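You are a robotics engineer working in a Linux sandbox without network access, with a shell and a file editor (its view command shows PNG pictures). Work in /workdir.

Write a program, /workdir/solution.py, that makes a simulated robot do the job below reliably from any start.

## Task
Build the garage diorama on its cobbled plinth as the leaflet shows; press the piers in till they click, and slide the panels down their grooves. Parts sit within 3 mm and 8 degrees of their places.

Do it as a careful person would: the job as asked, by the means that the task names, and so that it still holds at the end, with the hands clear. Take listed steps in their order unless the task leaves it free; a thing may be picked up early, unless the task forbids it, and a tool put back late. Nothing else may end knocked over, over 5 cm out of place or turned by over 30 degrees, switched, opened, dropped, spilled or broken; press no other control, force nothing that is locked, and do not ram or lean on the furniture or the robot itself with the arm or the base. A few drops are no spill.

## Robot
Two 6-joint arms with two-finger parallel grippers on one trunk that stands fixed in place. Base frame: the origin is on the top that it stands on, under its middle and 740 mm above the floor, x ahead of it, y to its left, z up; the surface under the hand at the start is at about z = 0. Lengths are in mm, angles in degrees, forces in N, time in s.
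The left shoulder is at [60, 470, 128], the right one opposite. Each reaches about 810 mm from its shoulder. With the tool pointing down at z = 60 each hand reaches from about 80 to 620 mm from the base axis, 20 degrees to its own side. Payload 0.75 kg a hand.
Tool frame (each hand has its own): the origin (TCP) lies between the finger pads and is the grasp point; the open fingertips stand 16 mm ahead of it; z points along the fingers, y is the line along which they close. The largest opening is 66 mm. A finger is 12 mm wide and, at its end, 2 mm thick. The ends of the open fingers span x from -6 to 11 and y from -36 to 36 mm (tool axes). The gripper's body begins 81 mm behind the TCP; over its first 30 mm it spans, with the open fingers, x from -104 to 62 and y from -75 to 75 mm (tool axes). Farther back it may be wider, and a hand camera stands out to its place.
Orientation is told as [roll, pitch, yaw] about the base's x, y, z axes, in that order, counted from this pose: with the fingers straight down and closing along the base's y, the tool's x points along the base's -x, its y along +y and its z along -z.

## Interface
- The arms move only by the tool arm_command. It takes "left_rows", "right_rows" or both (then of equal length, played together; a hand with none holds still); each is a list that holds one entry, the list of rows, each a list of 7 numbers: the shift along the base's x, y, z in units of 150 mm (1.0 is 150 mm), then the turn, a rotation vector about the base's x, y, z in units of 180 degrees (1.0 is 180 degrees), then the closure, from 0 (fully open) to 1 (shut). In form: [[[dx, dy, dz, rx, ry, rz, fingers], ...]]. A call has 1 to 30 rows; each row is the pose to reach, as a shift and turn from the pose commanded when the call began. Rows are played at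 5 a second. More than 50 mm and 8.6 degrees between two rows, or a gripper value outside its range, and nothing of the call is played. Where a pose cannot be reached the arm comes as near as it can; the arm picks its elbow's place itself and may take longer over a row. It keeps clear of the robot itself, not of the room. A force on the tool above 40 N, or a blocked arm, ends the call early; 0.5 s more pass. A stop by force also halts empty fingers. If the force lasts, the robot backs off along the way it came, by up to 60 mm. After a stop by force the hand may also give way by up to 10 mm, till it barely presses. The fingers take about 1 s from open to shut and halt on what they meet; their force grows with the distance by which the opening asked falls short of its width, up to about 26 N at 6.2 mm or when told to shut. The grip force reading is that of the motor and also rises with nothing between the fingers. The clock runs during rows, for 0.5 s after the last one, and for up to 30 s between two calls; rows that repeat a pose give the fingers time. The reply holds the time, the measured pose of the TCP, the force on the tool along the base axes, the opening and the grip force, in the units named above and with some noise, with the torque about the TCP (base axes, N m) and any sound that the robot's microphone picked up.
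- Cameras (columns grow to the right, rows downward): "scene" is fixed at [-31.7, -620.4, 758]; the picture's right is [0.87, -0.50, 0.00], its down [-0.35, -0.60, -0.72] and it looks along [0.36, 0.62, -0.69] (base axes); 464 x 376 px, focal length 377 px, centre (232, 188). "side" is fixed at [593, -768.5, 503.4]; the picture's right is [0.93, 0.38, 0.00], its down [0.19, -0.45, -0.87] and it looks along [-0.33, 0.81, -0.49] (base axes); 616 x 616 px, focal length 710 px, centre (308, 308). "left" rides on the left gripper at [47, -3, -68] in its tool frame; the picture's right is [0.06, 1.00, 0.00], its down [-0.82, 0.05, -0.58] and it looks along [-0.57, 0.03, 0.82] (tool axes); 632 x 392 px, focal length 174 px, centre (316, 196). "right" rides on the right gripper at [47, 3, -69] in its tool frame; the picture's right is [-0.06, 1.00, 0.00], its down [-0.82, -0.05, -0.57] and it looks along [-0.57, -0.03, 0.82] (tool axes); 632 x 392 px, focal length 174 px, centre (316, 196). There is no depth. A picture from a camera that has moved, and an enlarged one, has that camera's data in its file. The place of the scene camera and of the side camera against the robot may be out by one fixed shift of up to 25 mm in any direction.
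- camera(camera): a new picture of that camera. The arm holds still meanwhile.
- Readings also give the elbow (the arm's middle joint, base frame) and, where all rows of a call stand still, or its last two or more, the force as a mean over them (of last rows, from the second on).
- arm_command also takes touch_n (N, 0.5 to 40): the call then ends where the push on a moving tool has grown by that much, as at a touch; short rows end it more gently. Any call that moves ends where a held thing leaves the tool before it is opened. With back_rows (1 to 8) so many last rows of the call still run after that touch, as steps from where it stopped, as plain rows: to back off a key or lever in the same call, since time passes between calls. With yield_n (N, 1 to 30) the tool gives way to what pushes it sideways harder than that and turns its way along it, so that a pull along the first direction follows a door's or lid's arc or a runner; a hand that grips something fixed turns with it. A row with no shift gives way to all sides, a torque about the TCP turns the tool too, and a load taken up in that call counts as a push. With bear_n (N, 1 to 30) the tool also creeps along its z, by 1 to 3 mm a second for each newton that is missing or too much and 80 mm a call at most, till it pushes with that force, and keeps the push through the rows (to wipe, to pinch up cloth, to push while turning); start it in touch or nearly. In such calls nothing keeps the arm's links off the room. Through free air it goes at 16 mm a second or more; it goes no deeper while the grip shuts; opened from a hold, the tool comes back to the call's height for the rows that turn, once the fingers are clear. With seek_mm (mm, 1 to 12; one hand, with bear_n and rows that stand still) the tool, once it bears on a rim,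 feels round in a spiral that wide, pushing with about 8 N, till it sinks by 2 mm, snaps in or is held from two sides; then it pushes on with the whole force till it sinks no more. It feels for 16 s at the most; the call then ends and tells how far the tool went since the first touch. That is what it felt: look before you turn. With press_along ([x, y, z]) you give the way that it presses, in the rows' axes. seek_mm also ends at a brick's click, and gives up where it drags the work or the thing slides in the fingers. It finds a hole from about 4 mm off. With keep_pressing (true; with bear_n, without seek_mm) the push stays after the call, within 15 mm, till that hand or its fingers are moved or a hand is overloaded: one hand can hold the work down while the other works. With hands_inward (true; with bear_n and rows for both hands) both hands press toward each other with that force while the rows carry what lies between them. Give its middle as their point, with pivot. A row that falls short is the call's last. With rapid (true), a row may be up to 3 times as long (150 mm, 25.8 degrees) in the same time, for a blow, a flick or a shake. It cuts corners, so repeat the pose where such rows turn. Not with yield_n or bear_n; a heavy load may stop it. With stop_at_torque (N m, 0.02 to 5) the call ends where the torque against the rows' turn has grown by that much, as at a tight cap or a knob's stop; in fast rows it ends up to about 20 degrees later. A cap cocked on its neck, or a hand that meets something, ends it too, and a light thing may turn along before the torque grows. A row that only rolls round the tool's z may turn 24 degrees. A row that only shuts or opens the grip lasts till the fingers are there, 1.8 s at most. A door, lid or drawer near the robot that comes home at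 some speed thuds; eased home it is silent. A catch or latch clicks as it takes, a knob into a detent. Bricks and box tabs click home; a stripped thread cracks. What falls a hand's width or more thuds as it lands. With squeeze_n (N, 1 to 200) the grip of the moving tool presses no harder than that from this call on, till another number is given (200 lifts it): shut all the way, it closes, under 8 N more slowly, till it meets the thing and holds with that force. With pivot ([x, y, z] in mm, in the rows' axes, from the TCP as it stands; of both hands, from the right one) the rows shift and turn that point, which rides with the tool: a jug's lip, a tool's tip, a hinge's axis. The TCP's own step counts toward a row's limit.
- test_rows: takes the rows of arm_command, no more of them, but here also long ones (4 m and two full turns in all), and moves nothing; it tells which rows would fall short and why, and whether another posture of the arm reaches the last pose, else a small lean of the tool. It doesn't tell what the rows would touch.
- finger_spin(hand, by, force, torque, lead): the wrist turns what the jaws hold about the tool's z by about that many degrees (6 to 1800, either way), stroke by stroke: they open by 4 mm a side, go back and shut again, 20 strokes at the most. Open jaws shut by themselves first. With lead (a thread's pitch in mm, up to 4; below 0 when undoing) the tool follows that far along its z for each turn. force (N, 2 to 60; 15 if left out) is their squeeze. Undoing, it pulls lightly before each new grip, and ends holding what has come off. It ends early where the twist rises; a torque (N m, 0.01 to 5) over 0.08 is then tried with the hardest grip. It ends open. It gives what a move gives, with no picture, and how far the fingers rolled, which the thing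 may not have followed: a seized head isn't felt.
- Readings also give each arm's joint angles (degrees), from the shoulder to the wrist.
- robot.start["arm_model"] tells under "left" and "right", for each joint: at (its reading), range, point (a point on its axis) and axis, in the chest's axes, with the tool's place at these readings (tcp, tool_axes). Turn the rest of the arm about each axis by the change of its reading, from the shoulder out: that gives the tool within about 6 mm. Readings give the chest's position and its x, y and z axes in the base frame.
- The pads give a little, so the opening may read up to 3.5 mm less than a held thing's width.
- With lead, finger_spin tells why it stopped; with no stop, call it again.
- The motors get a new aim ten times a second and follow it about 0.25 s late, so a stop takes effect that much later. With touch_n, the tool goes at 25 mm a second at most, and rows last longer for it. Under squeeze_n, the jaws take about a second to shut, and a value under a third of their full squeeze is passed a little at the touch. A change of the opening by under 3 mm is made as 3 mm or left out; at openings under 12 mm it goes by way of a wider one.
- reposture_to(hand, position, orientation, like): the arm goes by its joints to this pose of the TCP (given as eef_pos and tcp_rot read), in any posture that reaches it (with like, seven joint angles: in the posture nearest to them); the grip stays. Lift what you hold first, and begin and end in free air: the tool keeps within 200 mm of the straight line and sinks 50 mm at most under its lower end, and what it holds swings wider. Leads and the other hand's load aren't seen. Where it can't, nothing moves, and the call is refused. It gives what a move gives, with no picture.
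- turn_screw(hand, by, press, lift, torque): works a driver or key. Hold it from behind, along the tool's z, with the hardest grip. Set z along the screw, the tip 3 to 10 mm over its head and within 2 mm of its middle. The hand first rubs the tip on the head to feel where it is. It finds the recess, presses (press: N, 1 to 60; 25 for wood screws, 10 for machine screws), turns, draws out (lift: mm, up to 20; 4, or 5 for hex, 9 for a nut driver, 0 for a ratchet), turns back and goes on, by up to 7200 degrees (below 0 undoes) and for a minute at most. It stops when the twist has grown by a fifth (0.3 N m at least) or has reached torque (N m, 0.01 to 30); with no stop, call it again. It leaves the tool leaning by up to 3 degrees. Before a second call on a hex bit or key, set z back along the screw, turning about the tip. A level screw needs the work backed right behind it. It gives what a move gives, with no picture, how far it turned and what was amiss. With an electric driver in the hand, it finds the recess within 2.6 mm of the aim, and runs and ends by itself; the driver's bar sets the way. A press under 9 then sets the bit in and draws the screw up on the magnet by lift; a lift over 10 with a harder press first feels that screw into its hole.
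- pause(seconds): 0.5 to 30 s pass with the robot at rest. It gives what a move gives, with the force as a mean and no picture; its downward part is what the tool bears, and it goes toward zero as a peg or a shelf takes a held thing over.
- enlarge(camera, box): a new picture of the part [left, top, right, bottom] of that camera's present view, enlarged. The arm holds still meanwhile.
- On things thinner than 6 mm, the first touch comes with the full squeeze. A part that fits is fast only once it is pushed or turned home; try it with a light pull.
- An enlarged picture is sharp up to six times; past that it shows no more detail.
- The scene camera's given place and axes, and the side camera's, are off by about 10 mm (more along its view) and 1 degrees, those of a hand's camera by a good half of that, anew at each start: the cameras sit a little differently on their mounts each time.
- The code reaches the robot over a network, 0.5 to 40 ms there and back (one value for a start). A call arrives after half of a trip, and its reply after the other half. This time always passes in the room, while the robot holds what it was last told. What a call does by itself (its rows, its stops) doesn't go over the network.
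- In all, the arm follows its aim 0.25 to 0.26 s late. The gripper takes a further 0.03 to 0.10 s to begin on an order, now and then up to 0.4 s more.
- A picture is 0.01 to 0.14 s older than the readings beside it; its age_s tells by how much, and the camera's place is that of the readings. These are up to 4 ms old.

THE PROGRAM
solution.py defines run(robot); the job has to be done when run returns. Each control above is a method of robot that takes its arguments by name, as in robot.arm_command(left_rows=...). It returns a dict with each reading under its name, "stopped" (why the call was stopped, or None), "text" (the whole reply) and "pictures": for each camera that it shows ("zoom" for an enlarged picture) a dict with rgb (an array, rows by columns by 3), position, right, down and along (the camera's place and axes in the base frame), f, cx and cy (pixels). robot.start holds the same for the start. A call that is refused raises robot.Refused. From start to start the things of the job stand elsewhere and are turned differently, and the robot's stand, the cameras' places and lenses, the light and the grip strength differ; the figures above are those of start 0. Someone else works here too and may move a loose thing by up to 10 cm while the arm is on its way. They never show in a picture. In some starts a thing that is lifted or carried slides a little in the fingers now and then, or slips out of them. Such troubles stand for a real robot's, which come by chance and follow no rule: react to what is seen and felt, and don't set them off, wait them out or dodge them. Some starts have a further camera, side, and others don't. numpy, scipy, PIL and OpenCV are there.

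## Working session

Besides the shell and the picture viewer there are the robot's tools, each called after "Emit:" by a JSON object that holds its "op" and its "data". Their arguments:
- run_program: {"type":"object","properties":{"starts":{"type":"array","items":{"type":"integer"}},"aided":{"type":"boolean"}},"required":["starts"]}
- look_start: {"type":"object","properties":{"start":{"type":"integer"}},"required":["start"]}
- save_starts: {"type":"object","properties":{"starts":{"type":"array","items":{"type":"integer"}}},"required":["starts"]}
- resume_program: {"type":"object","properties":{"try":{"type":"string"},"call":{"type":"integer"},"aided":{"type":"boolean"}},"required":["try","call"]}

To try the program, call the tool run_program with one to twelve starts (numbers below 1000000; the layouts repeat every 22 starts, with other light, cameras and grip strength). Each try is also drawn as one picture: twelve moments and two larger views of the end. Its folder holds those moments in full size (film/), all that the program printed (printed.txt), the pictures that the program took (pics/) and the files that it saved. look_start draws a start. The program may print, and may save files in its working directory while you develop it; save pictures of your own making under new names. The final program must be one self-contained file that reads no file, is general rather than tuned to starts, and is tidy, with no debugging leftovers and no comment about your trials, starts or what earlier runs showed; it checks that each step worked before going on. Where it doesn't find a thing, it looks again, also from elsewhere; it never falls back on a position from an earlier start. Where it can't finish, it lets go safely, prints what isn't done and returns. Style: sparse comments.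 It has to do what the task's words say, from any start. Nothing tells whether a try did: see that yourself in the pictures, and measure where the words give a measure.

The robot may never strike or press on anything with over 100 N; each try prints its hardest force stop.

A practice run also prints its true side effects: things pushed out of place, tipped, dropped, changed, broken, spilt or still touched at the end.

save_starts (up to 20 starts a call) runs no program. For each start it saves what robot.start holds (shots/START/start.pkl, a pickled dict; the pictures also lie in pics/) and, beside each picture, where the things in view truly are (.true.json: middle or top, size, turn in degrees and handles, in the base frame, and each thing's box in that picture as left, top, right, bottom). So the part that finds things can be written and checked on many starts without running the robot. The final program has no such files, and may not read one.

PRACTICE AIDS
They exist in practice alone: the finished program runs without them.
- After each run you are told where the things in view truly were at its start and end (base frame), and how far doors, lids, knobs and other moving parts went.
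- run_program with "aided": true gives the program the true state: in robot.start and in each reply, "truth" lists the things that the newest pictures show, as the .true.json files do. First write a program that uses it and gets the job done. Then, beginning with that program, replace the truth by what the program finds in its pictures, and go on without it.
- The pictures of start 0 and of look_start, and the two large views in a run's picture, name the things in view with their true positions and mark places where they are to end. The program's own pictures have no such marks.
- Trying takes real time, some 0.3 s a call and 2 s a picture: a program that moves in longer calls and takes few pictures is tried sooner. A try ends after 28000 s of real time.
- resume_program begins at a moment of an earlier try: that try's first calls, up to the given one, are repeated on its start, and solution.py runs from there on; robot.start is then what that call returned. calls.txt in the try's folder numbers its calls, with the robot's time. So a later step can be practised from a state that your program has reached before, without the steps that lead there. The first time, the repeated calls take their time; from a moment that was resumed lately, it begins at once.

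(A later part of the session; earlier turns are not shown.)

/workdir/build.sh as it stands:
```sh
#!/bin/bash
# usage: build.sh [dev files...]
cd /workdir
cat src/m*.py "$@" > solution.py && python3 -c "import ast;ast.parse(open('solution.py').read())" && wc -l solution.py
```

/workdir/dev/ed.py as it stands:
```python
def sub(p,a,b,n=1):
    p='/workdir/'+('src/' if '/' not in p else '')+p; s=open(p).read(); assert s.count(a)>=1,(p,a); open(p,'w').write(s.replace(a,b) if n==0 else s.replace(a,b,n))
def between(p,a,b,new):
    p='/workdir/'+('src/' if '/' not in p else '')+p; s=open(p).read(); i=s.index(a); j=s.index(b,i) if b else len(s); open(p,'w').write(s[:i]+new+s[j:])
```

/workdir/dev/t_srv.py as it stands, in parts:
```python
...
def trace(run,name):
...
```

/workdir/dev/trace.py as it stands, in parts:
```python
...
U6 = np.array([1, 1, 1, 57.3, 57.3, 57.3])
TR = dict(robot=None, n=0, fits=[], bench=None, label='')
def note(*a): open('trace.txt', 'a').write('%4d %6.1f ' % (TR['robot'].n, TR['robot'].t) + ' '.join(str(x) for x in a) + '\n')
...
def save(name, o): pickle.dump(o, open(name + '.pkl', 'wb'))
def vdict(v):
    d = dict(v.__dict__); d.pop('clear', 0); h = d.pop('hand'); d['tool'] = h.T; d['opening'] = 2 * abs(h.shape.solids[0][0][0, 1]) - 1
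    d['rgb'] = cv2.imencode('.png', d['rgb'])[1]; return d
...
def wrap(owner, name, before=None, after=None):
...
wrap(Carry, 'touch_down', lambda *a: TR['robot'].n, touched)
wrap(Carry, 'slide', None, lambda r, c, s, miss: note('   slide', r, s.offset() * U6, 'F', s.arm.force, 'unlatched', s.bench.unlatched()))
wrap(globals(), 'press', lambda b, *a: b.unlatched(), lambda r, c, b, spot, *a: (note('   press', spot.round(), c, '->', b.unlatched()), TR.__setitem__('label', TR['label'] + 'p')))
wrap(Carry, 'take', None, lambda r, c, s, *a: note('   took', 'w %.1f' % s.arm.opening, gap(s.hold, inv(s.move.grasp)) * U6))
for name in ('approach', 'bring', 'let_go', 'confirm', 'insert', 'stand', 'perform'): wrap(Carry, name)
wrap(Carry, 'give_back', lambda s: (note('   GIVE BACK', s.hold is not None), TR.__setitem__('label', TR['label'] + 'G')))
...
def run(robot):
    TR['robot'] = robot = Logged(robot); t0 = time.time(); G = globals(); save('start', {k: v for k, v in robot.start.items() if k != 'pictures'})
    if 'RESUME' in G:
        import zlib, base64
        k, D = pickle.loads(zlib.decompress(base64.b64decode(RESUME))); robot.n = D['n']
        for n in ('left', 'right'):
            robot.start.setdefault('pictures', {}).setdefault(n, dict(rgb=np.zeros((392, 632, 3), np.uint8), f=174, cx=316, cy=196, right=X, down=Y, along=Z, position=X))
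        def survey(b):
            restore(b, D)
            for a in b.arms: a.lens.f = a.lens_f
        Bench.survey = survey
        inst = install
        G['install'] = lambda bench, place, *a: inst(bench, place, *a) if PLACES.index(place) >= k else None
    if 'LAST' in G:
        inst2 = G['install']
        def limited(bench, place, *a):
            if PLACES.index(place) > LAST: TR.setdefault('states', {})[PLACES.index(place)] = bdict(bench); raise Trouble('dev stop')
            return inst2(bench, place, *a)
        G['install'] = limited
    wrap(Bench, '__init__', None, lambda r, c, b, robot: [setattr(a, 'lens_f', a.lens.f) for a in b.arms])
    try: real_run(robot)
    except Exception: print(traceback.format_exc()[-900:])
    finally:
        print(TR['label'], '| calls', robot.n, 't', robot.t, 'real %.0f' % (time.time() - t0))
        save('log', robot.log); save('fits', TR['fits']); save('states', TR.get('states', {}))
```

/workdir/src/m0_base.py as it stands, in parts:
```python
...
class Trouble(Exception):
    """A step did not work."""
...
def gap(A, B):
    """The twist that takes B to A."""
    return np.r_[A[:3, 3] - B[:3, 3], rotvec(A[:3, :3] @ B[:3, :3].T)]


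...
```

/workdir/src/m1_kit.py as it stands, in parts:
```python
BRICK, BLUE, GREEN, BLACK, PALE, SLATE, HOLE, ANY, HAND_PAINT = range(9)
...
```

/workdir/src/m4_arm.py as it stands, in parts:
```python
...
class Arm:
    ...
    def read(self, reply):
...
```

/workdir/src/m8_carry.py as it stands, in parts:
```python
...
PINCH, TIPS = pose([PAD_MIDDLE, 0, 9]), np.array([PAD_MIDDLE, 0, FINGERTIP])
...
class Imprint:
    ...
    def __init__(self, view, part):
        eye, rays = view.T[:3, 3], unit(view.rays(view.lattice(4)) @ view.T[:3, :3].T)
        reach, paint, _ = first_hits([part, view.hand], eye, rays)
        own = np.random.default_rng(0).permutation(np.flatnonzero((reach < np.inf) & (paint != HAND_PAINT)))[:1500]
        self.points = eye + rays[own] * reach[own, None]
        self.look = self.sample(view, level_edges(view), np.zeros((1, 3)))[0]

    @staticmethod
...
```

```bash
cd /workdir && python3 - <<'EOF'
exec(open('/workdir/dev/ed.py').read())
sub('dev/trace.py',"lambda r, c, s, miss: note('   slide'","lambda r, c, s, *a: note('   slide'")
sub('dev/trace.py',"for name in ('approach', 'bring',","""def compared(r, c, s, view, down):
    TR.setdefault('imprints', []).append(dict(n=TR['robot'].n, view=vdict(view), slip=r[0], match=r[1], points=s.points[::10].astype(np.float32)))
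    if r[0] is not None: note('   SLIP', (gap(r[0] @ PINCH, PINCH) * U6)[[0, 2, 4]], 'down', down[[0, 2]], 'm %.2f' % r[1]); TR['label'] += '~'
    elif r[1] < 0.3: note('   low match %.2f' % r[1])
wrap(Imprint, 'compare', None, compared)
for name in ('approach', 'bring',""")
sub('dev/trace.py',"save('log', robot.log);","save('log', robot.log); save('imprints', TR.get('imprints', []));")
sub('m8_carry.py','''        own = np.random.default_rng(0).permutation(np.flatnonzero((reach < np.inf) & (paint != HAND_PAINT)))[:1500]
''','''        own = np.random.default_rng(0).permutation(np.flatnonzero((reach < np.inf) & (paint != HAND_PAINT)))[:1500]
        if len(own) < 10:
            raise Trouble("the %s is out of sight" % part.shape.name)
''')
EOF
./build.sh dev/trace.py && OMP_NUM_THREADS=1 timeout 500 python3 dev/t_find.py 023_start3 026_start117
```

```text
2001 solution.py
023_start3 58v 44s plinth 0.69 n 17 | weakest long wi[120 355]0.34/0.24 door pa[ 45 355]0.36/0.47 ev short w[ 45 228]0.39/0.22 | false short w[ -36 -112]0.22/0.11 door pa[ 92 259]0.12/0.19
026_start117 42v 38s plinth 0.73 n 18 | weakest yard pa[-40 355]0.39/0.38 long wi[120 355]0.41/0.22 ev long wi[120 355]0.41/0.22 | false short w[ -47 -123]0.19/0.10 door pa[ 83 320]0.11/0.23
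```

Emit:
{"op": "run_program", "data": {"starts": [133,139,134]}}

```text
start 133: the program ran to its end; ended at 1538 s after 1234 calls; force stops 38, the hardest at 51 N; side effects: none; picture: runs/028_start133/film.png
truly, at the start (base frame, mm): long window panel middle [475.0, 370.0, 39.0], turned -90.0 degrees; garage door panel middle [400.0, 370.0, 39.0], turned -90.0 degrees; short window panel middle [475.0, 243.0, 39.0], turned -90.0 degrees; short window panel middle [400.0, 243.0, 39.0], turned -90.0 degrees; low yard panel middle [315.0, 370.0, 23.0], turned -90.0 degrees; low yard panel middle [315.0, 250.0, 23.0], turned -90.0 degrees; slate roof middle [430.0, -348.0, 28.0], turned -107.0 degrees; brick chimney middle [382.0, -214.0, 22.0], turned -49.0 degrees; petrol dispenser middle [325.0, -275.0, 36.0], turned -90.0 degrees; street lantern post middle [325.0, -345.0, 58.0], turned -90.0 degrees; blue oil drum middle [135.0, -29.0, 13.0], turned -103.0 degrees; blue oil drum middle [140.0, -100.0, 13.0], turned -92.0 degrees; tall brick pier middle [243.0, 155.0, 43.0], turned -90.0 degrees; tall brick pier middle [243.0, 99.0, 43.0], turned -90.0 degrees; tall brick pier middle [243.0, 43.0, 43.0], turned -90.0 degrees; tall brick pier middle [243.0, -13.0, 43.0], turned -90.0 degrees
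truly, at the end (base frame, mm): long window panel middle [468.0, 71.0, 63.0], turned 89.0 degrees; garage door panel middle [388.0, 72.0, 63.0], turned 90.0 degrees; short window panel middle [429.0, 126.0, 63.0], turned 180.0 degrees; short window panel middle [427.0, 16.0, 63.0], turned 0.0 degrees; low yard panel middle [427.0, -64.0, 47.0], turned 0.0 degrees; low yard panel middle [467.0, -25.0, 47.0], turned -90.0 degrees; slate roof middle [428.0, 71.0, 114.0], turned -90.0 degrees; brick chimney middle [428.0, 29.0, 140.0], turned 90.0 degrees; petrol dispenser middle [276.0, -276.0, 12.0], turned -75.0 degrees; street lantern post middle [271.0, -341.0, 17.0], turned -92.0 degrees; blue oil drum middle [346.0, -95.0, 34.0], turned -177.0 degrees; blue oil drum middle [424.0, -24.0, 34.0], turned 43.0 degrees; tall brick pier middle [388.0, 126.0, 59.0], turned -1.0 degrees; tall brick pier middle [468.0, 126.0, 59.0], turned 90.0 degrees; tall brick pier middle [467.0, 16.0, 59.0], turned -90.0 degrees; tall brick pier middle [387.0, 16.0, 59.0], turned 179.0 degrees
Starting the step again, as the short pier is not where it was put.
Starting the step again, as the short pier has moved.
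Starting the step again, as the short pier does not go into its seat.
Starting the step again, as the left arm met something.
Starting the step again, as the chimney has moved.
Starting the step again, as the drum has moved.
Starting the step again, as the pump has moved.
Stopped, as no pump is within reach.
Not done: pump, lantern.
S 0:~.i 1:i 2:i 3:i 4:i 5:.*GSGSi~i~i~iiiiiiiiiiiiiiiiiGSi 6:GSi 7:~i 8:i 9:~i 10:.*ii 11:.*~i 12:~i 13:GS.*...~.ippp 14:GSi 15:i 16:GS | calls 1234 t 1538.4 real 1971

start 139: the program ran to its end; ended at 956 s after 719 calls; force stops 0; side effects: none; picture: runs/028_start139/film.png
truly, at the start (base frame, mm): long window panel middle [475.0, 370.0, 39.0], turned -90.0 degrees; garage door panel middle [400.0, 370.0, 39.0], turned -90.0 degrees; short window panel middle [475.0, 243.0, 39.0], turned -90.0 degrees; short window panel middle [400.0, 243.0, 39.0], turned -90.0 degrees; low yard panel middle [315.0, 370.0, 23.0], turned -90.0 degrees; low yard panel middle [315.0, 250.0, 23.0], turned -90.0 degrees; slate roof middle [430.0, -368.0, 28.0], turned 22.0 degrees; brick chimney middle [368.0, -217.0, 22.0], turned 12.0 degrees; petrol dispenser middle [325.0, -275.0, 36.0], turned -90.0 degrees; street lantern post middle [325.0, -345.0, 58.0], turned -90.0 degrees; blue oil drum middle [166.0, -89.0, 8.0], turned 83.0 degrees; blue oil drum middle [283.0, -103.0, 18.0], turned 148.0 degrees; tall brick pier middle [243.0, 155.0, 43.0], turned -90.0 degrees; tall brick pier middle [243.0, 99.0, 43.0], turned -90.0 degrees; tall brick pier middle [243.0, 43.0, 43.0], turned -90.0 degrees; tall brick pier middle [243.0, -13.0, 43.0], turned -90.0 degrees
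truly, at the end (base frame, mm): long window panel middle [465.0, 71.0, 63.0], turned -90.0 degrees; garage door panel middle [385.0, 71.0, 63.0], turned 90.0 degrees; short window panel middle [424.0, 126.0, 63.0], turned 0.0 degrees; short window panel middle [425.0, 16.0, 63.0], turned 0.0 degrees; low yard panel middle [425.0, -64.0, 47.0], turned 0.0 degrees; low yard panel middle [465.0, -24.0, 47.0], turned 90.0 degrees; slate roof middle [425.0, 70.0, 114.0], turned -90.0 degrees; brick chimney middle [425.0, 28.0, 140.0], turned -179.0 degrees; petrol dispenser middle [325.0, -275.0, 36.0], turned -90.0 degrees; street lantern post middle [325.0, -345.0, 58.0], turned -90.0 degrees; blue oil drum middle [166.0, -89.0, 8.0], turned 83.0 degrees; blue oil drum middle [422.0, -24.0, 34.0], turned -151.0 degrees; tall brick pier middle [385.0, 126.0, 59.0], turned 0.0 degrees; tall brick pier middle [465.0, 125.0, 59.0], turned 0.0 degrees; tall brick pier middle [385.0, 15.0, 59.0], turned -90.0 degrees; tall brick pier middle [465.0, 15.0, 59.0], turned 180.0 degrees
Stopped, as the drum does not stay in hand or in place.
Not done: drum, pump, lantern.
S 0:i 1:i 2:i 3:i 4:.*~i 5:.*i 6:i 7:~..i 8:ipp 9:i 10:.*iipp 11:.*~i 12:ipp 13:ip 14:i 15: | calls 719 t 956.2 real 1234

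start 134: the program ran to its end; ended at 839 s after 645 calls; force stops 0; side effects: none; picture: runs/028_start134/film.png
truly, at the start (base frame, mm): long window panel middle [475.0, 370.0, 39.0], turned -90.0 degrees; garage door panel middle [400.0, 370.0, 39.0], turned -90.0 degrees; short window panel middle [475.0, 243.0, 39.0], turned -90.0 degrees; short window panel middle [400.0, 243.0, 39.0], turned -90.0 degrees; low yard panel middle [315.0, 370.0, 23.0], turned -90.0 degrees; low yard panel middle [315.0, 250.0, 23.0], turned -90.0 degrees; slate roof middle [440.0, -290.0, 28.0], turned -90.0 degrees; brick chimney middle [444.0, -387.0, 22.0], turned -87.0 degrees; petrol dispenser middle [325.0, -275.0, 36.0], turned -90.0 degrees; street lantern post middle [325.0, -345.0, 58.0], turned -90.0 degrees; blue oil drum middle [210.0, -357.0, 18.0], turned 131.0 degrees; blue oil drum middle [283.0, -187.0, 18.0], turned -85.0 degrees; tall brick pier middle [243.0, 155.0, 43.0], turned -90.0 degrees; tall brick pier middle [243.0, 99.0, 43.0], turned -90.0 degrees; tall brick pier middle [243.0, 43.0, 43.0], turned -90.0 degrees; tall brick pier middle [243.0, -13.0, 43.0], turned -90.0 degrees
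truly, at the end (base frame, mm): long window panel middle [465.0, 69.0, 63.0], turned 90.0 degrees; garage door panel middle [384.0, 69.0, 63.0], turned 90.0 degrees; short window panel middle [424.0, 124.0, 63.0], turned 0.0 degrees; short window panel middle [424.0, 14.0, 63.0], turned 0.0 degrees; low yard panel middle [425.0, -65.0, 47.0], turned 0.0 degrees; low yard panel middle [465.0, -26.0, 47.0], turned -90.0 degrees; slate roof middle [424.0, 69.0, 114.0], turned -90.0 degrees; brick chimney middle [424.0, 26.0, 140.0], turned 91.0 degrees; petrol dispenser middle [340.0, 26.0, 52.0], turned 91.0 degrees; street lantern post middle [337.0, 136.0, 74.0], turned 39.0 degrees; blue oil drum middle [344.0, -98.0, 34.0], turned -107.0 degrees; blue oil drum middle [422.0, -25.0, 34.0], turned 33.0 degrees; tall brick pier middle [384.0, 124.0, 59.0], turned 90.0 degrees; tall brick pier middle [464.0, 124.0, 59.0], turned 90.0 degrees; tall brick pier middle [465.0, 14.0, 59.0], turned 180.0 degrees; tall brick pier middle [384.0, 14.0, 59.0], turned -180.0 degrees
The diorama is built.
S 0:i 1:i 2:i 3:i 4:i 5:ip 6:.i 7:i 8:i 9:i 10:.*ii 11:.*i 12:i 13:~ip 14:i 15:i 16:i 17:i | calls 645 t 838.8 real 1089
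```

View /workdir/runs/028_start133/film.png

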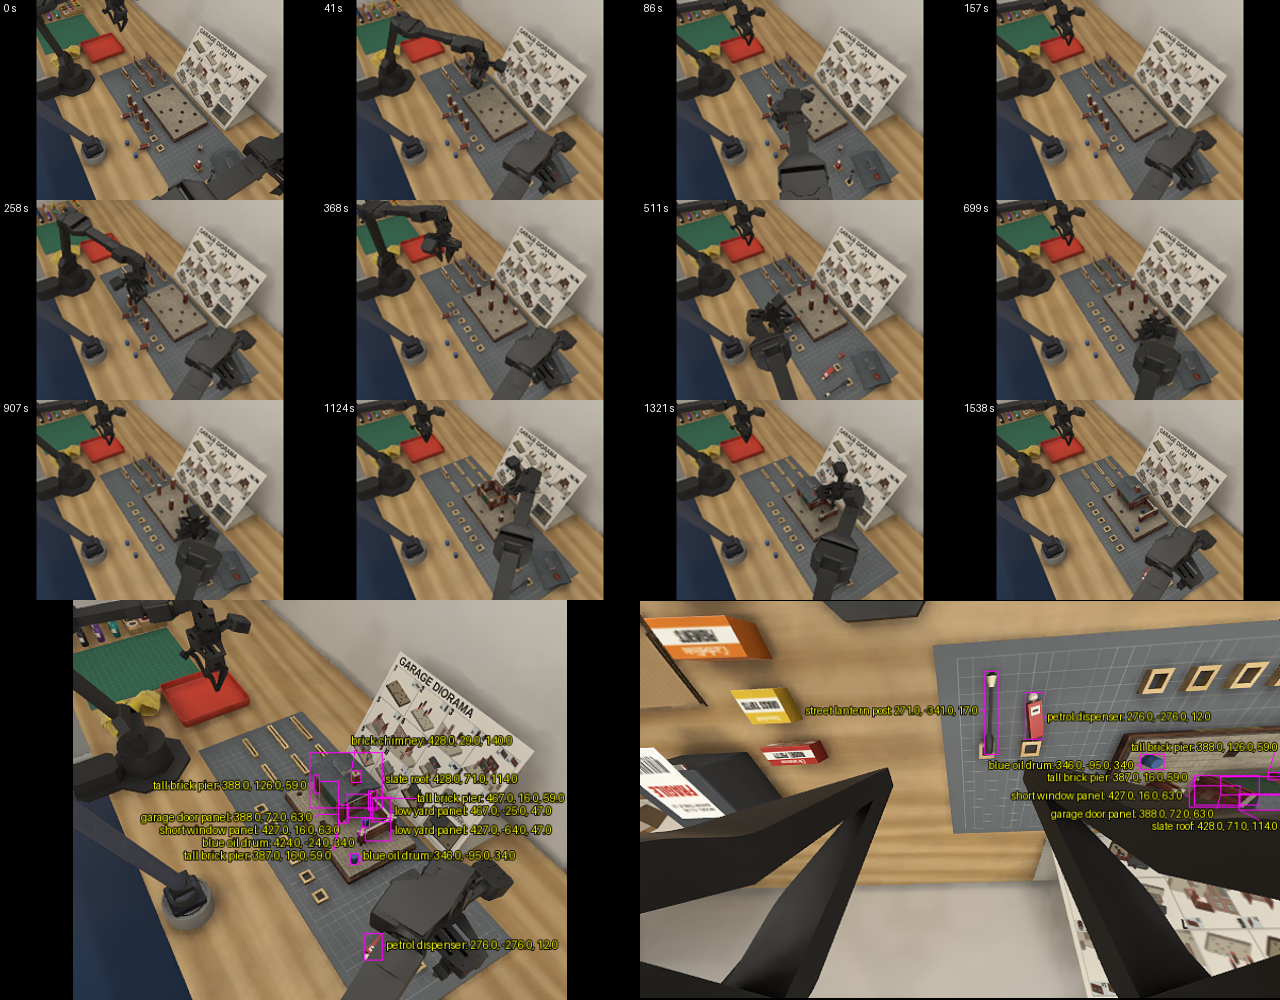

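```bash
cd /workdir && grep -v "settle" runs/028_start133/trace.txt | sed -n '/==== step 5/,/==== step 7/p' | grep -v "  \(tall pier\|long window\|door panel\|short window\|yard panel\|roof\|chimney\|drum\|pump\|lantern\) .*\[.*up" | cut -c1-190 | head -120
```

```text
 233  356.8 ==== step 5 short pier
 233  356.8 MOVE short pier left cost 7.0 [-162.   90.   12.] lean 5 az 170 -> [-60.   0.  13.] lean 5 az -0 STATION 
 237  371.3    fit#42 approach 0.64 [-0.51 -0.08  0.36  1.01 -0.15  0.15]
 237  371.3    fit#43 approach 0.57 [-0.47  0.05  0.8  -1.3  -0.49  0.1 ]
 242  375.4    fit#44 measure 0.59 [ 0.11 -0.25 -0.15 -0.01 -0.14  0.3 ]
 242  375.4    took w 15.2 [-0.68 -0.25 -1.51 -0.01 -0.3   0.3 ]
 245  383.5    fit#45 measure 0.64 [ 0.17 -0.25 -0.18 -0.02 -0.09  0.3 ]
 253  391.2    touch False aim [0. 0. 0.] off [ 0.33 -0.16 -0.12  0.15 -0.05  0.97] Fz 12 calls 7
 257  399.0    fit#46 confirm 0.44 [ 3.43  1.74  1.93 -0.18 -0.2   0.71]
 257  399.0    fit#47 confirm 0.67 [ 0.48  1.85  0.48 -0.07  1.42  0.76]
 257  399.0    fit#48 confirm 0.66 [-0.43  1.69 -2.12 -0.14  1.4   0.74]
 258  401.0    !! stopped in row 6 (left hand): the force on the tool passed its limit at 40 N (the readings are from after the stop); the commanded pose is now the measured one 
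 263  408.5    fit#49 confirm 0.02 [-0.09 -0.27  0.05  0.01 -0.02 -0.05]
 263  408.5    fit#50 confirm 0.02 [-0.25 -1.62  0.01  0.12 -0.01  0.28]
 263  408.5    fit#51 confirm 0.03 [ 0.61 -0.95  0.19  0.13 -0.01  0.01]
 263  408.5    TROUBLE in confirm the short pier is not where it was put
 263  408.5    GIVE BACK False
 280  443.7 searched [-234. -167.  101.  150.] 6 views; missing []
 280  443.7       short pier [30.   7.6 53.1] up [0. 0. 1.] yaw 49 fit 0.47
 280  443.7 MOVE short pier right cost 1.0 [30.  8. 53.] lean 27 az 49 -> [ 31. -80.  21.] lean 27 az 90 goal 
 281  449.7    !!  heard: pop
 282  449.7    fit#52 approach 0.10 [ 0.49 -2.03 -0.08 -0.09 -0.04  1.84]
 282  449.7    TROUBLE in approach the short pier has moved
 282  449.7    GIVE BACK False
 283  450.5    !!  heard: snap
 311  504.5 searched [-120. -142.  187.  162.] 12 views; missing []
 311  504.5       short pier [-57.5  -6.9  13.2] up [-1.    0.06  0.03] yaw -178 fit 0.44
 311  504.5 MOVE short pier right cost 2.8 [-58.  -7.  13.] lean 56 az -3 -> [ 31. -80.  21.] lean 32 az -90 goal 
 313  510.9    fit#53 approach 0.45 [ 0.14  0.86 -0.3   0.08 -0.49  0.67]
 313  510.9    fit#54 approach 0.34 [ 0.15  0.22  0.65 -0.16  0.19  0.72]
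 321  518.1    fit#55 measure 0.60 [-0.7   0.02  0.16 -0.   -0.02  0.09]
 321  518.1    took w 15.4 [-0.73  0.02  0.02 -0.   -0.01  0.09]
 323  524.5    fit#56 measure 0.55 [-0.82 -0.02  0.34 -0.   -0.06  0.1 ]
 325  524.5    fit#57 track 0.77 [ 1.01  0.55 -0.13 -0.01 -0.01 -0.33]
 338  534.6    touch True aim [0. 0. 0.] off [-0.29  0.01 -3.97 -0.11  0.21  0.08] Fz 4 calls 12
 347  542.2    !! stopped in row 1 (right hand): the force on the tool passed its limit at 50 N (the readings are from after the stop); the commanded pose is now the measured one 
 348  542.9    slide False [ -9.39  -3.9  -25.46  -1.3    2.08   0.24] F [-0.7 -1.7 -1.9] unlatched 0
 350  544.9    SLIP [ -1.98   7.98 -11.07] down [-0.52  0.85] m 0.34
 350  544.9    fit#58 measure 0.12 [-1.3   0.06 -0.33 -0.01 -0.1   0.05]
 358  551.0    touch True aim [ 0.42 -0.07  0.03] off [-0.79 -1.04 -7.53 -0.34  0.54  0.04] Fz 1 calls 8
 366  557.0    slide False [ -2.54  -0.39 -32.66   0.15   0.82  -0.52] F [-7.9 -8.5 37.2] unlatched 0
 368  559.3    SLIP [-0.41  5.84 -8.16] down [-0.69  0.72] m 0.80
 368  559.3    fit#59 measure 0.10 [-1.17  0.01 -0.32 -0.   -0.18  0.02]
 373  563.2    touch True aim [ 0.36  0.35 -0.05] off [-0.47  0.19 -6.17 -0.49  0.37 -0.75] Fz 2 calls 5
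 382  570.5    !! stopped in row 1 (right hand): the force on the tool passed its limit at 40 N (the readings are from after the stop); the commanded pose is now the measured one 
 383  571.2    slide False [ -1.96  -0.39 -36.87   0.32   1.11  -1.14] F [ 0.4  0.1 -1.3] unlatched 0
 385  573.6    SLIP [ 0.7   2.85 -4.4 ] down [-0.79  0.61] m 0.89
 385  573.6    fit#60 measure 0.09 [-1.19  0.06 -0.36 -0.01 -0.23 -0.01]
 395  580.6    touch True aim [0.6  0.49 0.  ] off [ 1.05  0.33 -3.36 -0.22 -0.16 -0.17] Fz 2 calls 10
 402  586.6    !! stopped in row 1 (right hand): the force on the tool passed its limit at 47 N (the readings are from after the stop); the commanded pose is now the measured one 
 405  589.1    !! stopped in row 1 (right hand): the force on the tool passed its limit at 40 N (the readings are from after the stop); the commanded pose is now the measured one 
 406  589.8    slide False [  1.31  -1.81 -30.69  -0.64   1.57  -1.89] F [-1.5 -0.5  0.6] unlatched 0
 408  592.0    fit#61 measure 0.10 [-1.25  0.12 -0.36 -0.02 -0.24 -0.01]
 412  594.8    touch True aim [-0.69  1.15  0.09] off [-1.41  0.72 -4.81 -0.32  0.18  0.92] Fz 2 calls 4
 420  601.7    !! stopped in row 1 (right hand): the force on the tool passed its limit at 40 N (the readings are from after the stop); the commanded pose is now the measured one 
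 422  603.6    !! stopped in row 2 (right hand): the force on the tool passed its limit at 51 N (the readings are from after the stop); the commanded pose is now the measured one 
 423  604.3    slide False [  0.83  -2.8  -30.59  -0.8    0.84  -1.06] F [-0.6  0.2  0.4] unlatched 0
 425  606.5    fit#62 measure 0.10 [-1.27  0.16 -0.36 -0.03 -0.24 -0.01]
 427  606.5    fit#63 track 0.69 [ 0.58  0.41  0.14  0.07 -0.02 -0.06]
 435  612.6    touch True aim [ 0.57 -0.45  0.02] off [ 0.96 -0.84 -4.27 -0.12 -0.07 -0.24] Fz 3 calls 8
 443  619.5    !! stopped in row 1 (right hand): the force on the tool passed its limit at 40 N (the readings are from after the stop); the commanded pose is now the measured one 
 445  621.5    !! stopped in row 2 (right hand): the force on the tool passed its limit at 40 N (the readings are from after the stop); the commanded pose is now the measured one 
 446  622.2    slide False [  1.84  -2.24 -31.17  -0.9    0.67  -1.26] F [-0.7 -0.6  0. ] unlatched 0
 448  624.3    fit#64 measure 0.10 [-1.27  0.16 -0.35 -0.03 -0.25 -0.03]
 452  627.2    touch True aim [ 0.2   1.15 -0.55] off [ 0.52  1.02 -5.83 -0.18  0.24  0.07] Fz 3 calls 4
 460  633.6    !! stopped in row 1 (right hand): the force on the tool passed its limit at 40 N (the readings are from after the stop); the commanded pose is now the measured one 
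 462  635.5    !! stopped in row 2 (right hand): the force on the tool passed its limit at 40 N (the readings are from after the stop); the commanded pose is now the measured one 
 463  636.3    slide False [  0.71  -4.78 -32.03  -1.24   2.01  -1.98] F [ 0.4 -0.6  0.2] unlatched 0
 465  638.4    fit#65 measure 0.10 [-1.26  0.1  -0.37 -0.02 -0.23 -0.04]
 470  642.2    touch True aim [-0.41  1.62  0.34] off [-0.75  0.38 -5.66 -0.47  0.1   0.12] Fz 2 calls 5
 478  648.8    !! stopped in row 1 (right hand): the force on the tool passed its limit at 43 N (the readings are from after the stop); the commanded pose is now the measured one 
 480  650.8    !! stopped in row 2 (right hand): the force on the tool passed its limit at 49 N (the readings are from after the stop); the commanded pose is now the measured one 
 481  651.5    slide False [  1.8   -1.24 -30.49  -0.6    0.56  -1.5 ] F [-0.7  0.1  0.6] unlatched 0
 483  653.6    fit#66 measure 0.10 [-1.26  0.12 -0.34 -0.02 -0.22 -0.06]
 493  660.6    touch True aim [-0.06  1.75  0.3 ] off [-0.98  1.39 -4.26 -0.42  0.4   0.32] Fz 2 calls 10
 501  667.3    !! stopped in row 1 (right hand): the force on the tool passed its limit at 43 N (the readings are from after the stop); the commanded pose is now the measured one 
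 503  669.3    !! stopped in row 2 (right hand): the force on the tool passed its limit at 50 N (the readings are from after the stop); the commanded pose is now the measured one 
 504  670.0    slide False [  0.99  -2.91 -30.88  -0.87   0.69  -1.04] F [0.3 0.  1.4] unlatched 0
 506  672.1    fit#67 measure 0.10 [-1.25  0.08 -0.35 -0.02 -0.22 -0.03]
 510  675.1    touch True aim [ 0.29 -1.23  0.12] off [-0.39 -1.6  -6.82 -0.48  0.19  0.81] Fz 3 calls 4
 516  680.0    !! stopped in row 1 (right hand): the force on the tool passed its limit at 40 N (the readings are from after the stop); the commanded pose is now the measured one 
 518  682.0    !! stopped in row 2 (right hand): the force on the tool passed its limit at 43 N (the readings are from after the stop); the commanded pose is now the measured one 
 520  684.0    !! stopped in row 2 (right hand): the force on the tool passed its limit at 40 N (the readings are from after the stop); the commanded pose is now the measured one 
 521  684.7    slide False [  0.25  -2.95 -30.35  -0.73   1.03  -0.75] F [ 2.6  1.9 -1. ] unlatched 0
 523  686.9    fit#68 measure 0.11 [-1.25  0.1  -0.36 -0.02 -0.22 -0.04]
 525  686.9    fit#69 track 0.67 [ 0.1  -0.11 -0.01  0.05 -0.01 -0.04]
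 529  690.0    touch True aim [ 1.75 -0.2  -0.08] off [ 1.25 -1.05 -5.4  -0.42  0.25  0.01] Fz 2 calls 4
 537  696.9    !! stopped in row 1 (right hand): the force on the tool passed its limit at 40 N (the readings are from after the stop); the commanded pose is now the measured one 
 539  698.9    !! stopped in row 2 (right hand): the force on the tool passed its limit at 44 N (the readings are from after the stop); the commanded pose is now the measured one 
 540  699.6    slide False [  0.24  -2.59 -30.62  -0.83   0.86  -0.76] F [-1.   0.4  0.3] unlatched 0
 542  701.7    fit#70 measure 0.11 [-1.25  0.12 -0.37 -0.03 -0.23 -0.  ]
 550  707.6    touch True aim [ 1.75 -0.2  -0.08] off [ 1.34 -0.09 -4.88 -0.37  0.01  0.26] Fz 2 calls 8
 558  714.1    !! stopped in row 1 (right hand): the force on the tool passed its limit at 40 N (the readings are from after the stop); the commanded pose is now the measured one 
 560  716.2    !! stopped in row 2 (right hand): the force on the tool passed its limit at 40 N (the readings are from after the stop); the commanded pose is now the measured one 
 561  716.9    slide False [  2.5   -3.24 -30.47  -0.81   1.52  -1.9 ] F [-1.  -0.6  0.3] unlatched 0
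 563  719.0    fit#71 measure 0.10 [-1.25  0.24 -0.31 -0.04 -0.2  -0.07]
 574  727.1    touch True aim [ 1.75 -0.2  -0.08] off [ 1.03 -1.73 -5.99 -0.7   0.19  0.11] Fz 4 calls 11
 582  733.6    !! stopped in row 1 (right hand): the force on the tool passed its limit at 40 N (the readings are from after the stop); the commanded pose is now the measured one 
 584  735.6    !! stopped in row 2 (right hand): the force on the tool passed its limit at 40 N (the readings are from after the stop); the commanded pose is now the measured one 
 585  736.3    slide False [  2.26  -4.24 -30.3   -0.82   1.74  -2.16] F [-0.7 -1.   0.5] unlatched 0
 587  738.4    fit#72 measure 0.10 [-1.25  0.16 -0.34 -0.03 -0.23 -0.03]
 592  742.1    touch True aim [ 1.75 -0.2  -0.08] off [ 3.1  -0.35 -3.49  0.03 -0.05 -0.11] Fz 3 calls 5
 601  749.4    !! stopped in row 1 (right hand): the force on the tool passed its limit at 40 N (the readings are from after the stop); the commanded pose is now the measured one 
 602  750.1    slide False [  3.67  -2.24 -30.15  -0.63   0.77  -1.75] F [-0.7  0.4  0.7] unlatched 0
 604  752.2    fit#73 measure 0.10 [-1.25  0.16 -0.34 -0.03 -0.23 -0.03]
 609  755.9    touch True aim [-0.06  1.75  0.3 ] off [-1.54  2.05 -4.49 -0.24  0.81  0.21] Fz 3 calls 5
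 617  762.5    !! stopped in row 1 (right hand): the force on the tool passed its limit at 40 N (the readings are from after the stop); the commanded pose is now the measured one 
 619  764.4    !! stopped in row 2 (right hand): the force on the tool passed its limit at 40 N (the readings are from after the stop); the commanded pose is now the measured one 
 620  765.2    slide False [  0.68  -2.74 -30.73  -0.99   1.52  -1.69] F [ 1.  -0.6  0.8] unlatched 0
 622  767.3    fit#74 measure 0.10 [-1.23  0.06 -0.4  -0.01 -0.24 -0.02]
 624  767.3    fit#75 track 0.70 [ 0.03  0.34  0.22  0.08 -0.01  0.  ]
 628  770.1    touch True aim [ 0.21  5.35 -0.7 ] off [-0.59  4.83 -3.62 -0.34  0.23 -0.31] Fz 3 calls 4
 636  777.0    !! stopped in row 1 (right hand): the force on the tool passed its limit at 40 N (the readings are from after the stop); the commanded pose is now the measured one 
 638  779.0    !! stopped in row 2 (right hand): the force on the tool passed its limit at 40 N (the readings are from after the stop); the commanded pose is now the measured one 
 639  779.7    slide False [  0.22  -1.86 -30.79  -0.9    1.74  -1.65] F [ 0.2 -0.4  0.6] unlatched 0
 641  781.8    fit#76 measure 0.10 [-1.24  0.04 -0.41 -0.01 -0.25 -0.03]
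 647  786.2    touch True aim [-1.67 -0.4   0.33] off [-2.2  -0.95 -5.52 -0.19  0.43  1.37] Fz 2 calls 6
 655  792.9    !! stopped in row 1 (right hand): the force on the tool passed its limit at 40 N (the readings are from after the stop); the commanded pose is now the measured one 
 657  794.9    !! stopped in row 2 (right hand): the force on the tool passed its limit at 40 N (the readings are from after the stop); the commanded pose is now the measured one 
 658  795.6    slide False [  1.16  -2.73 -30.17  -0.78   1.39  -1.43] F [-1.9 -0.3  0.6] unlatched 0
```

```bash
cd /workdir && cat dev/sf.py; python3 dev/sf.py 028_start133 380 42 44 45 46 47 49 52 53 55 56 58 59; grep -n "searched\|short pier" runs/028_start133/trace.txt | head -8 | cut -c1-170
```

```text
# usage: sf.py RUN scale idx... ; shows fits
exec(open('/workdir/dev/lib.py').read())
import sys
F=load_fits(sys.argv[1]); ims=[]; sc=float(sys.argv[2])
for i in sys.argv[3:]:
    raw=i.endswith('r'); i=int(i.rstrip('r')); f=F[i]
    for v in f['views']:
        th=[] if f['name']=='seat' or raw else [Thing(KINDS[f['name']],f['T'])]
        ims.append(label(overlay(v,th,scale=sc),'%d %s %.2f'%(i,f['who'],f['fit'])))
show(tile(ims))
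1:  97  182.1 searched [-380. -520.  260.  520.] 42 views; missing []
3:  97  182.1       short pier [-166.9  -96.5   12.2] up [ 0.9  -0.38  0.19] yaw -6 fit 0.68
5:  97  182.1       short pier [-161.7   90.3   12.4] up [ 0.99 -0.17  0.01] yaw -76 fit 0.55
88: 208  321.0 ==== step 4 short pier
89: 208  321.0 MOVE short pier right cost 3.1 [-167.  -97.   12.] lean 31 az 160 -> [110. -80.  21.] lean 47 az -90 goal 
105: 233  356.8 ==== step 5 short pier
106: 233  356.8 MOVE short pier left cost 7.0 [-162.   90.   12.] lean 5 az 170 -> [-60.   0.  13.] lean 5 az -0 STATION 
122: 263  408.5    TROUBLE in confirm the short pier is not where it was putTraceback (most recent call last):
  File "/workdir/dev/sf.py", line 9, in <module>
    ims.append(label(overlay(v,th,scale=sc),'%d %s %.2f'%(i,f['who'],f['fit'])))
                     ~~~~~~~^^^^^^^^^^^^^^^
  File "<string>", line 50, in overlay
cv2.error: OpenCV(4.12.0) /io/opencv/modules/core/src/alloc.cpp:73: error: (-4:Insufficient memory) Failed to allocate 107322700800 bytes in function 'OutOfMemoryError'
```

View /workdir/v/a.png

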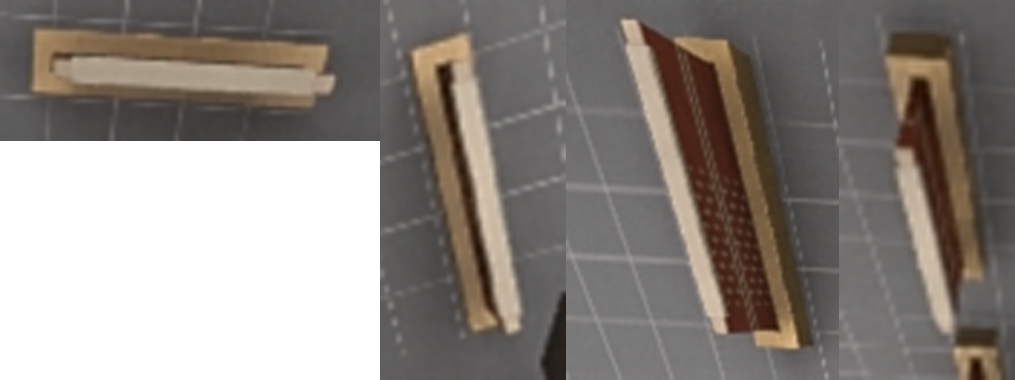

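```bash
cd /workdir && python3 dev/sf.py 028_start133 0.6 42 44 45 46 47 49 52 53 55 56 58 59
```

```text
(no output)
```

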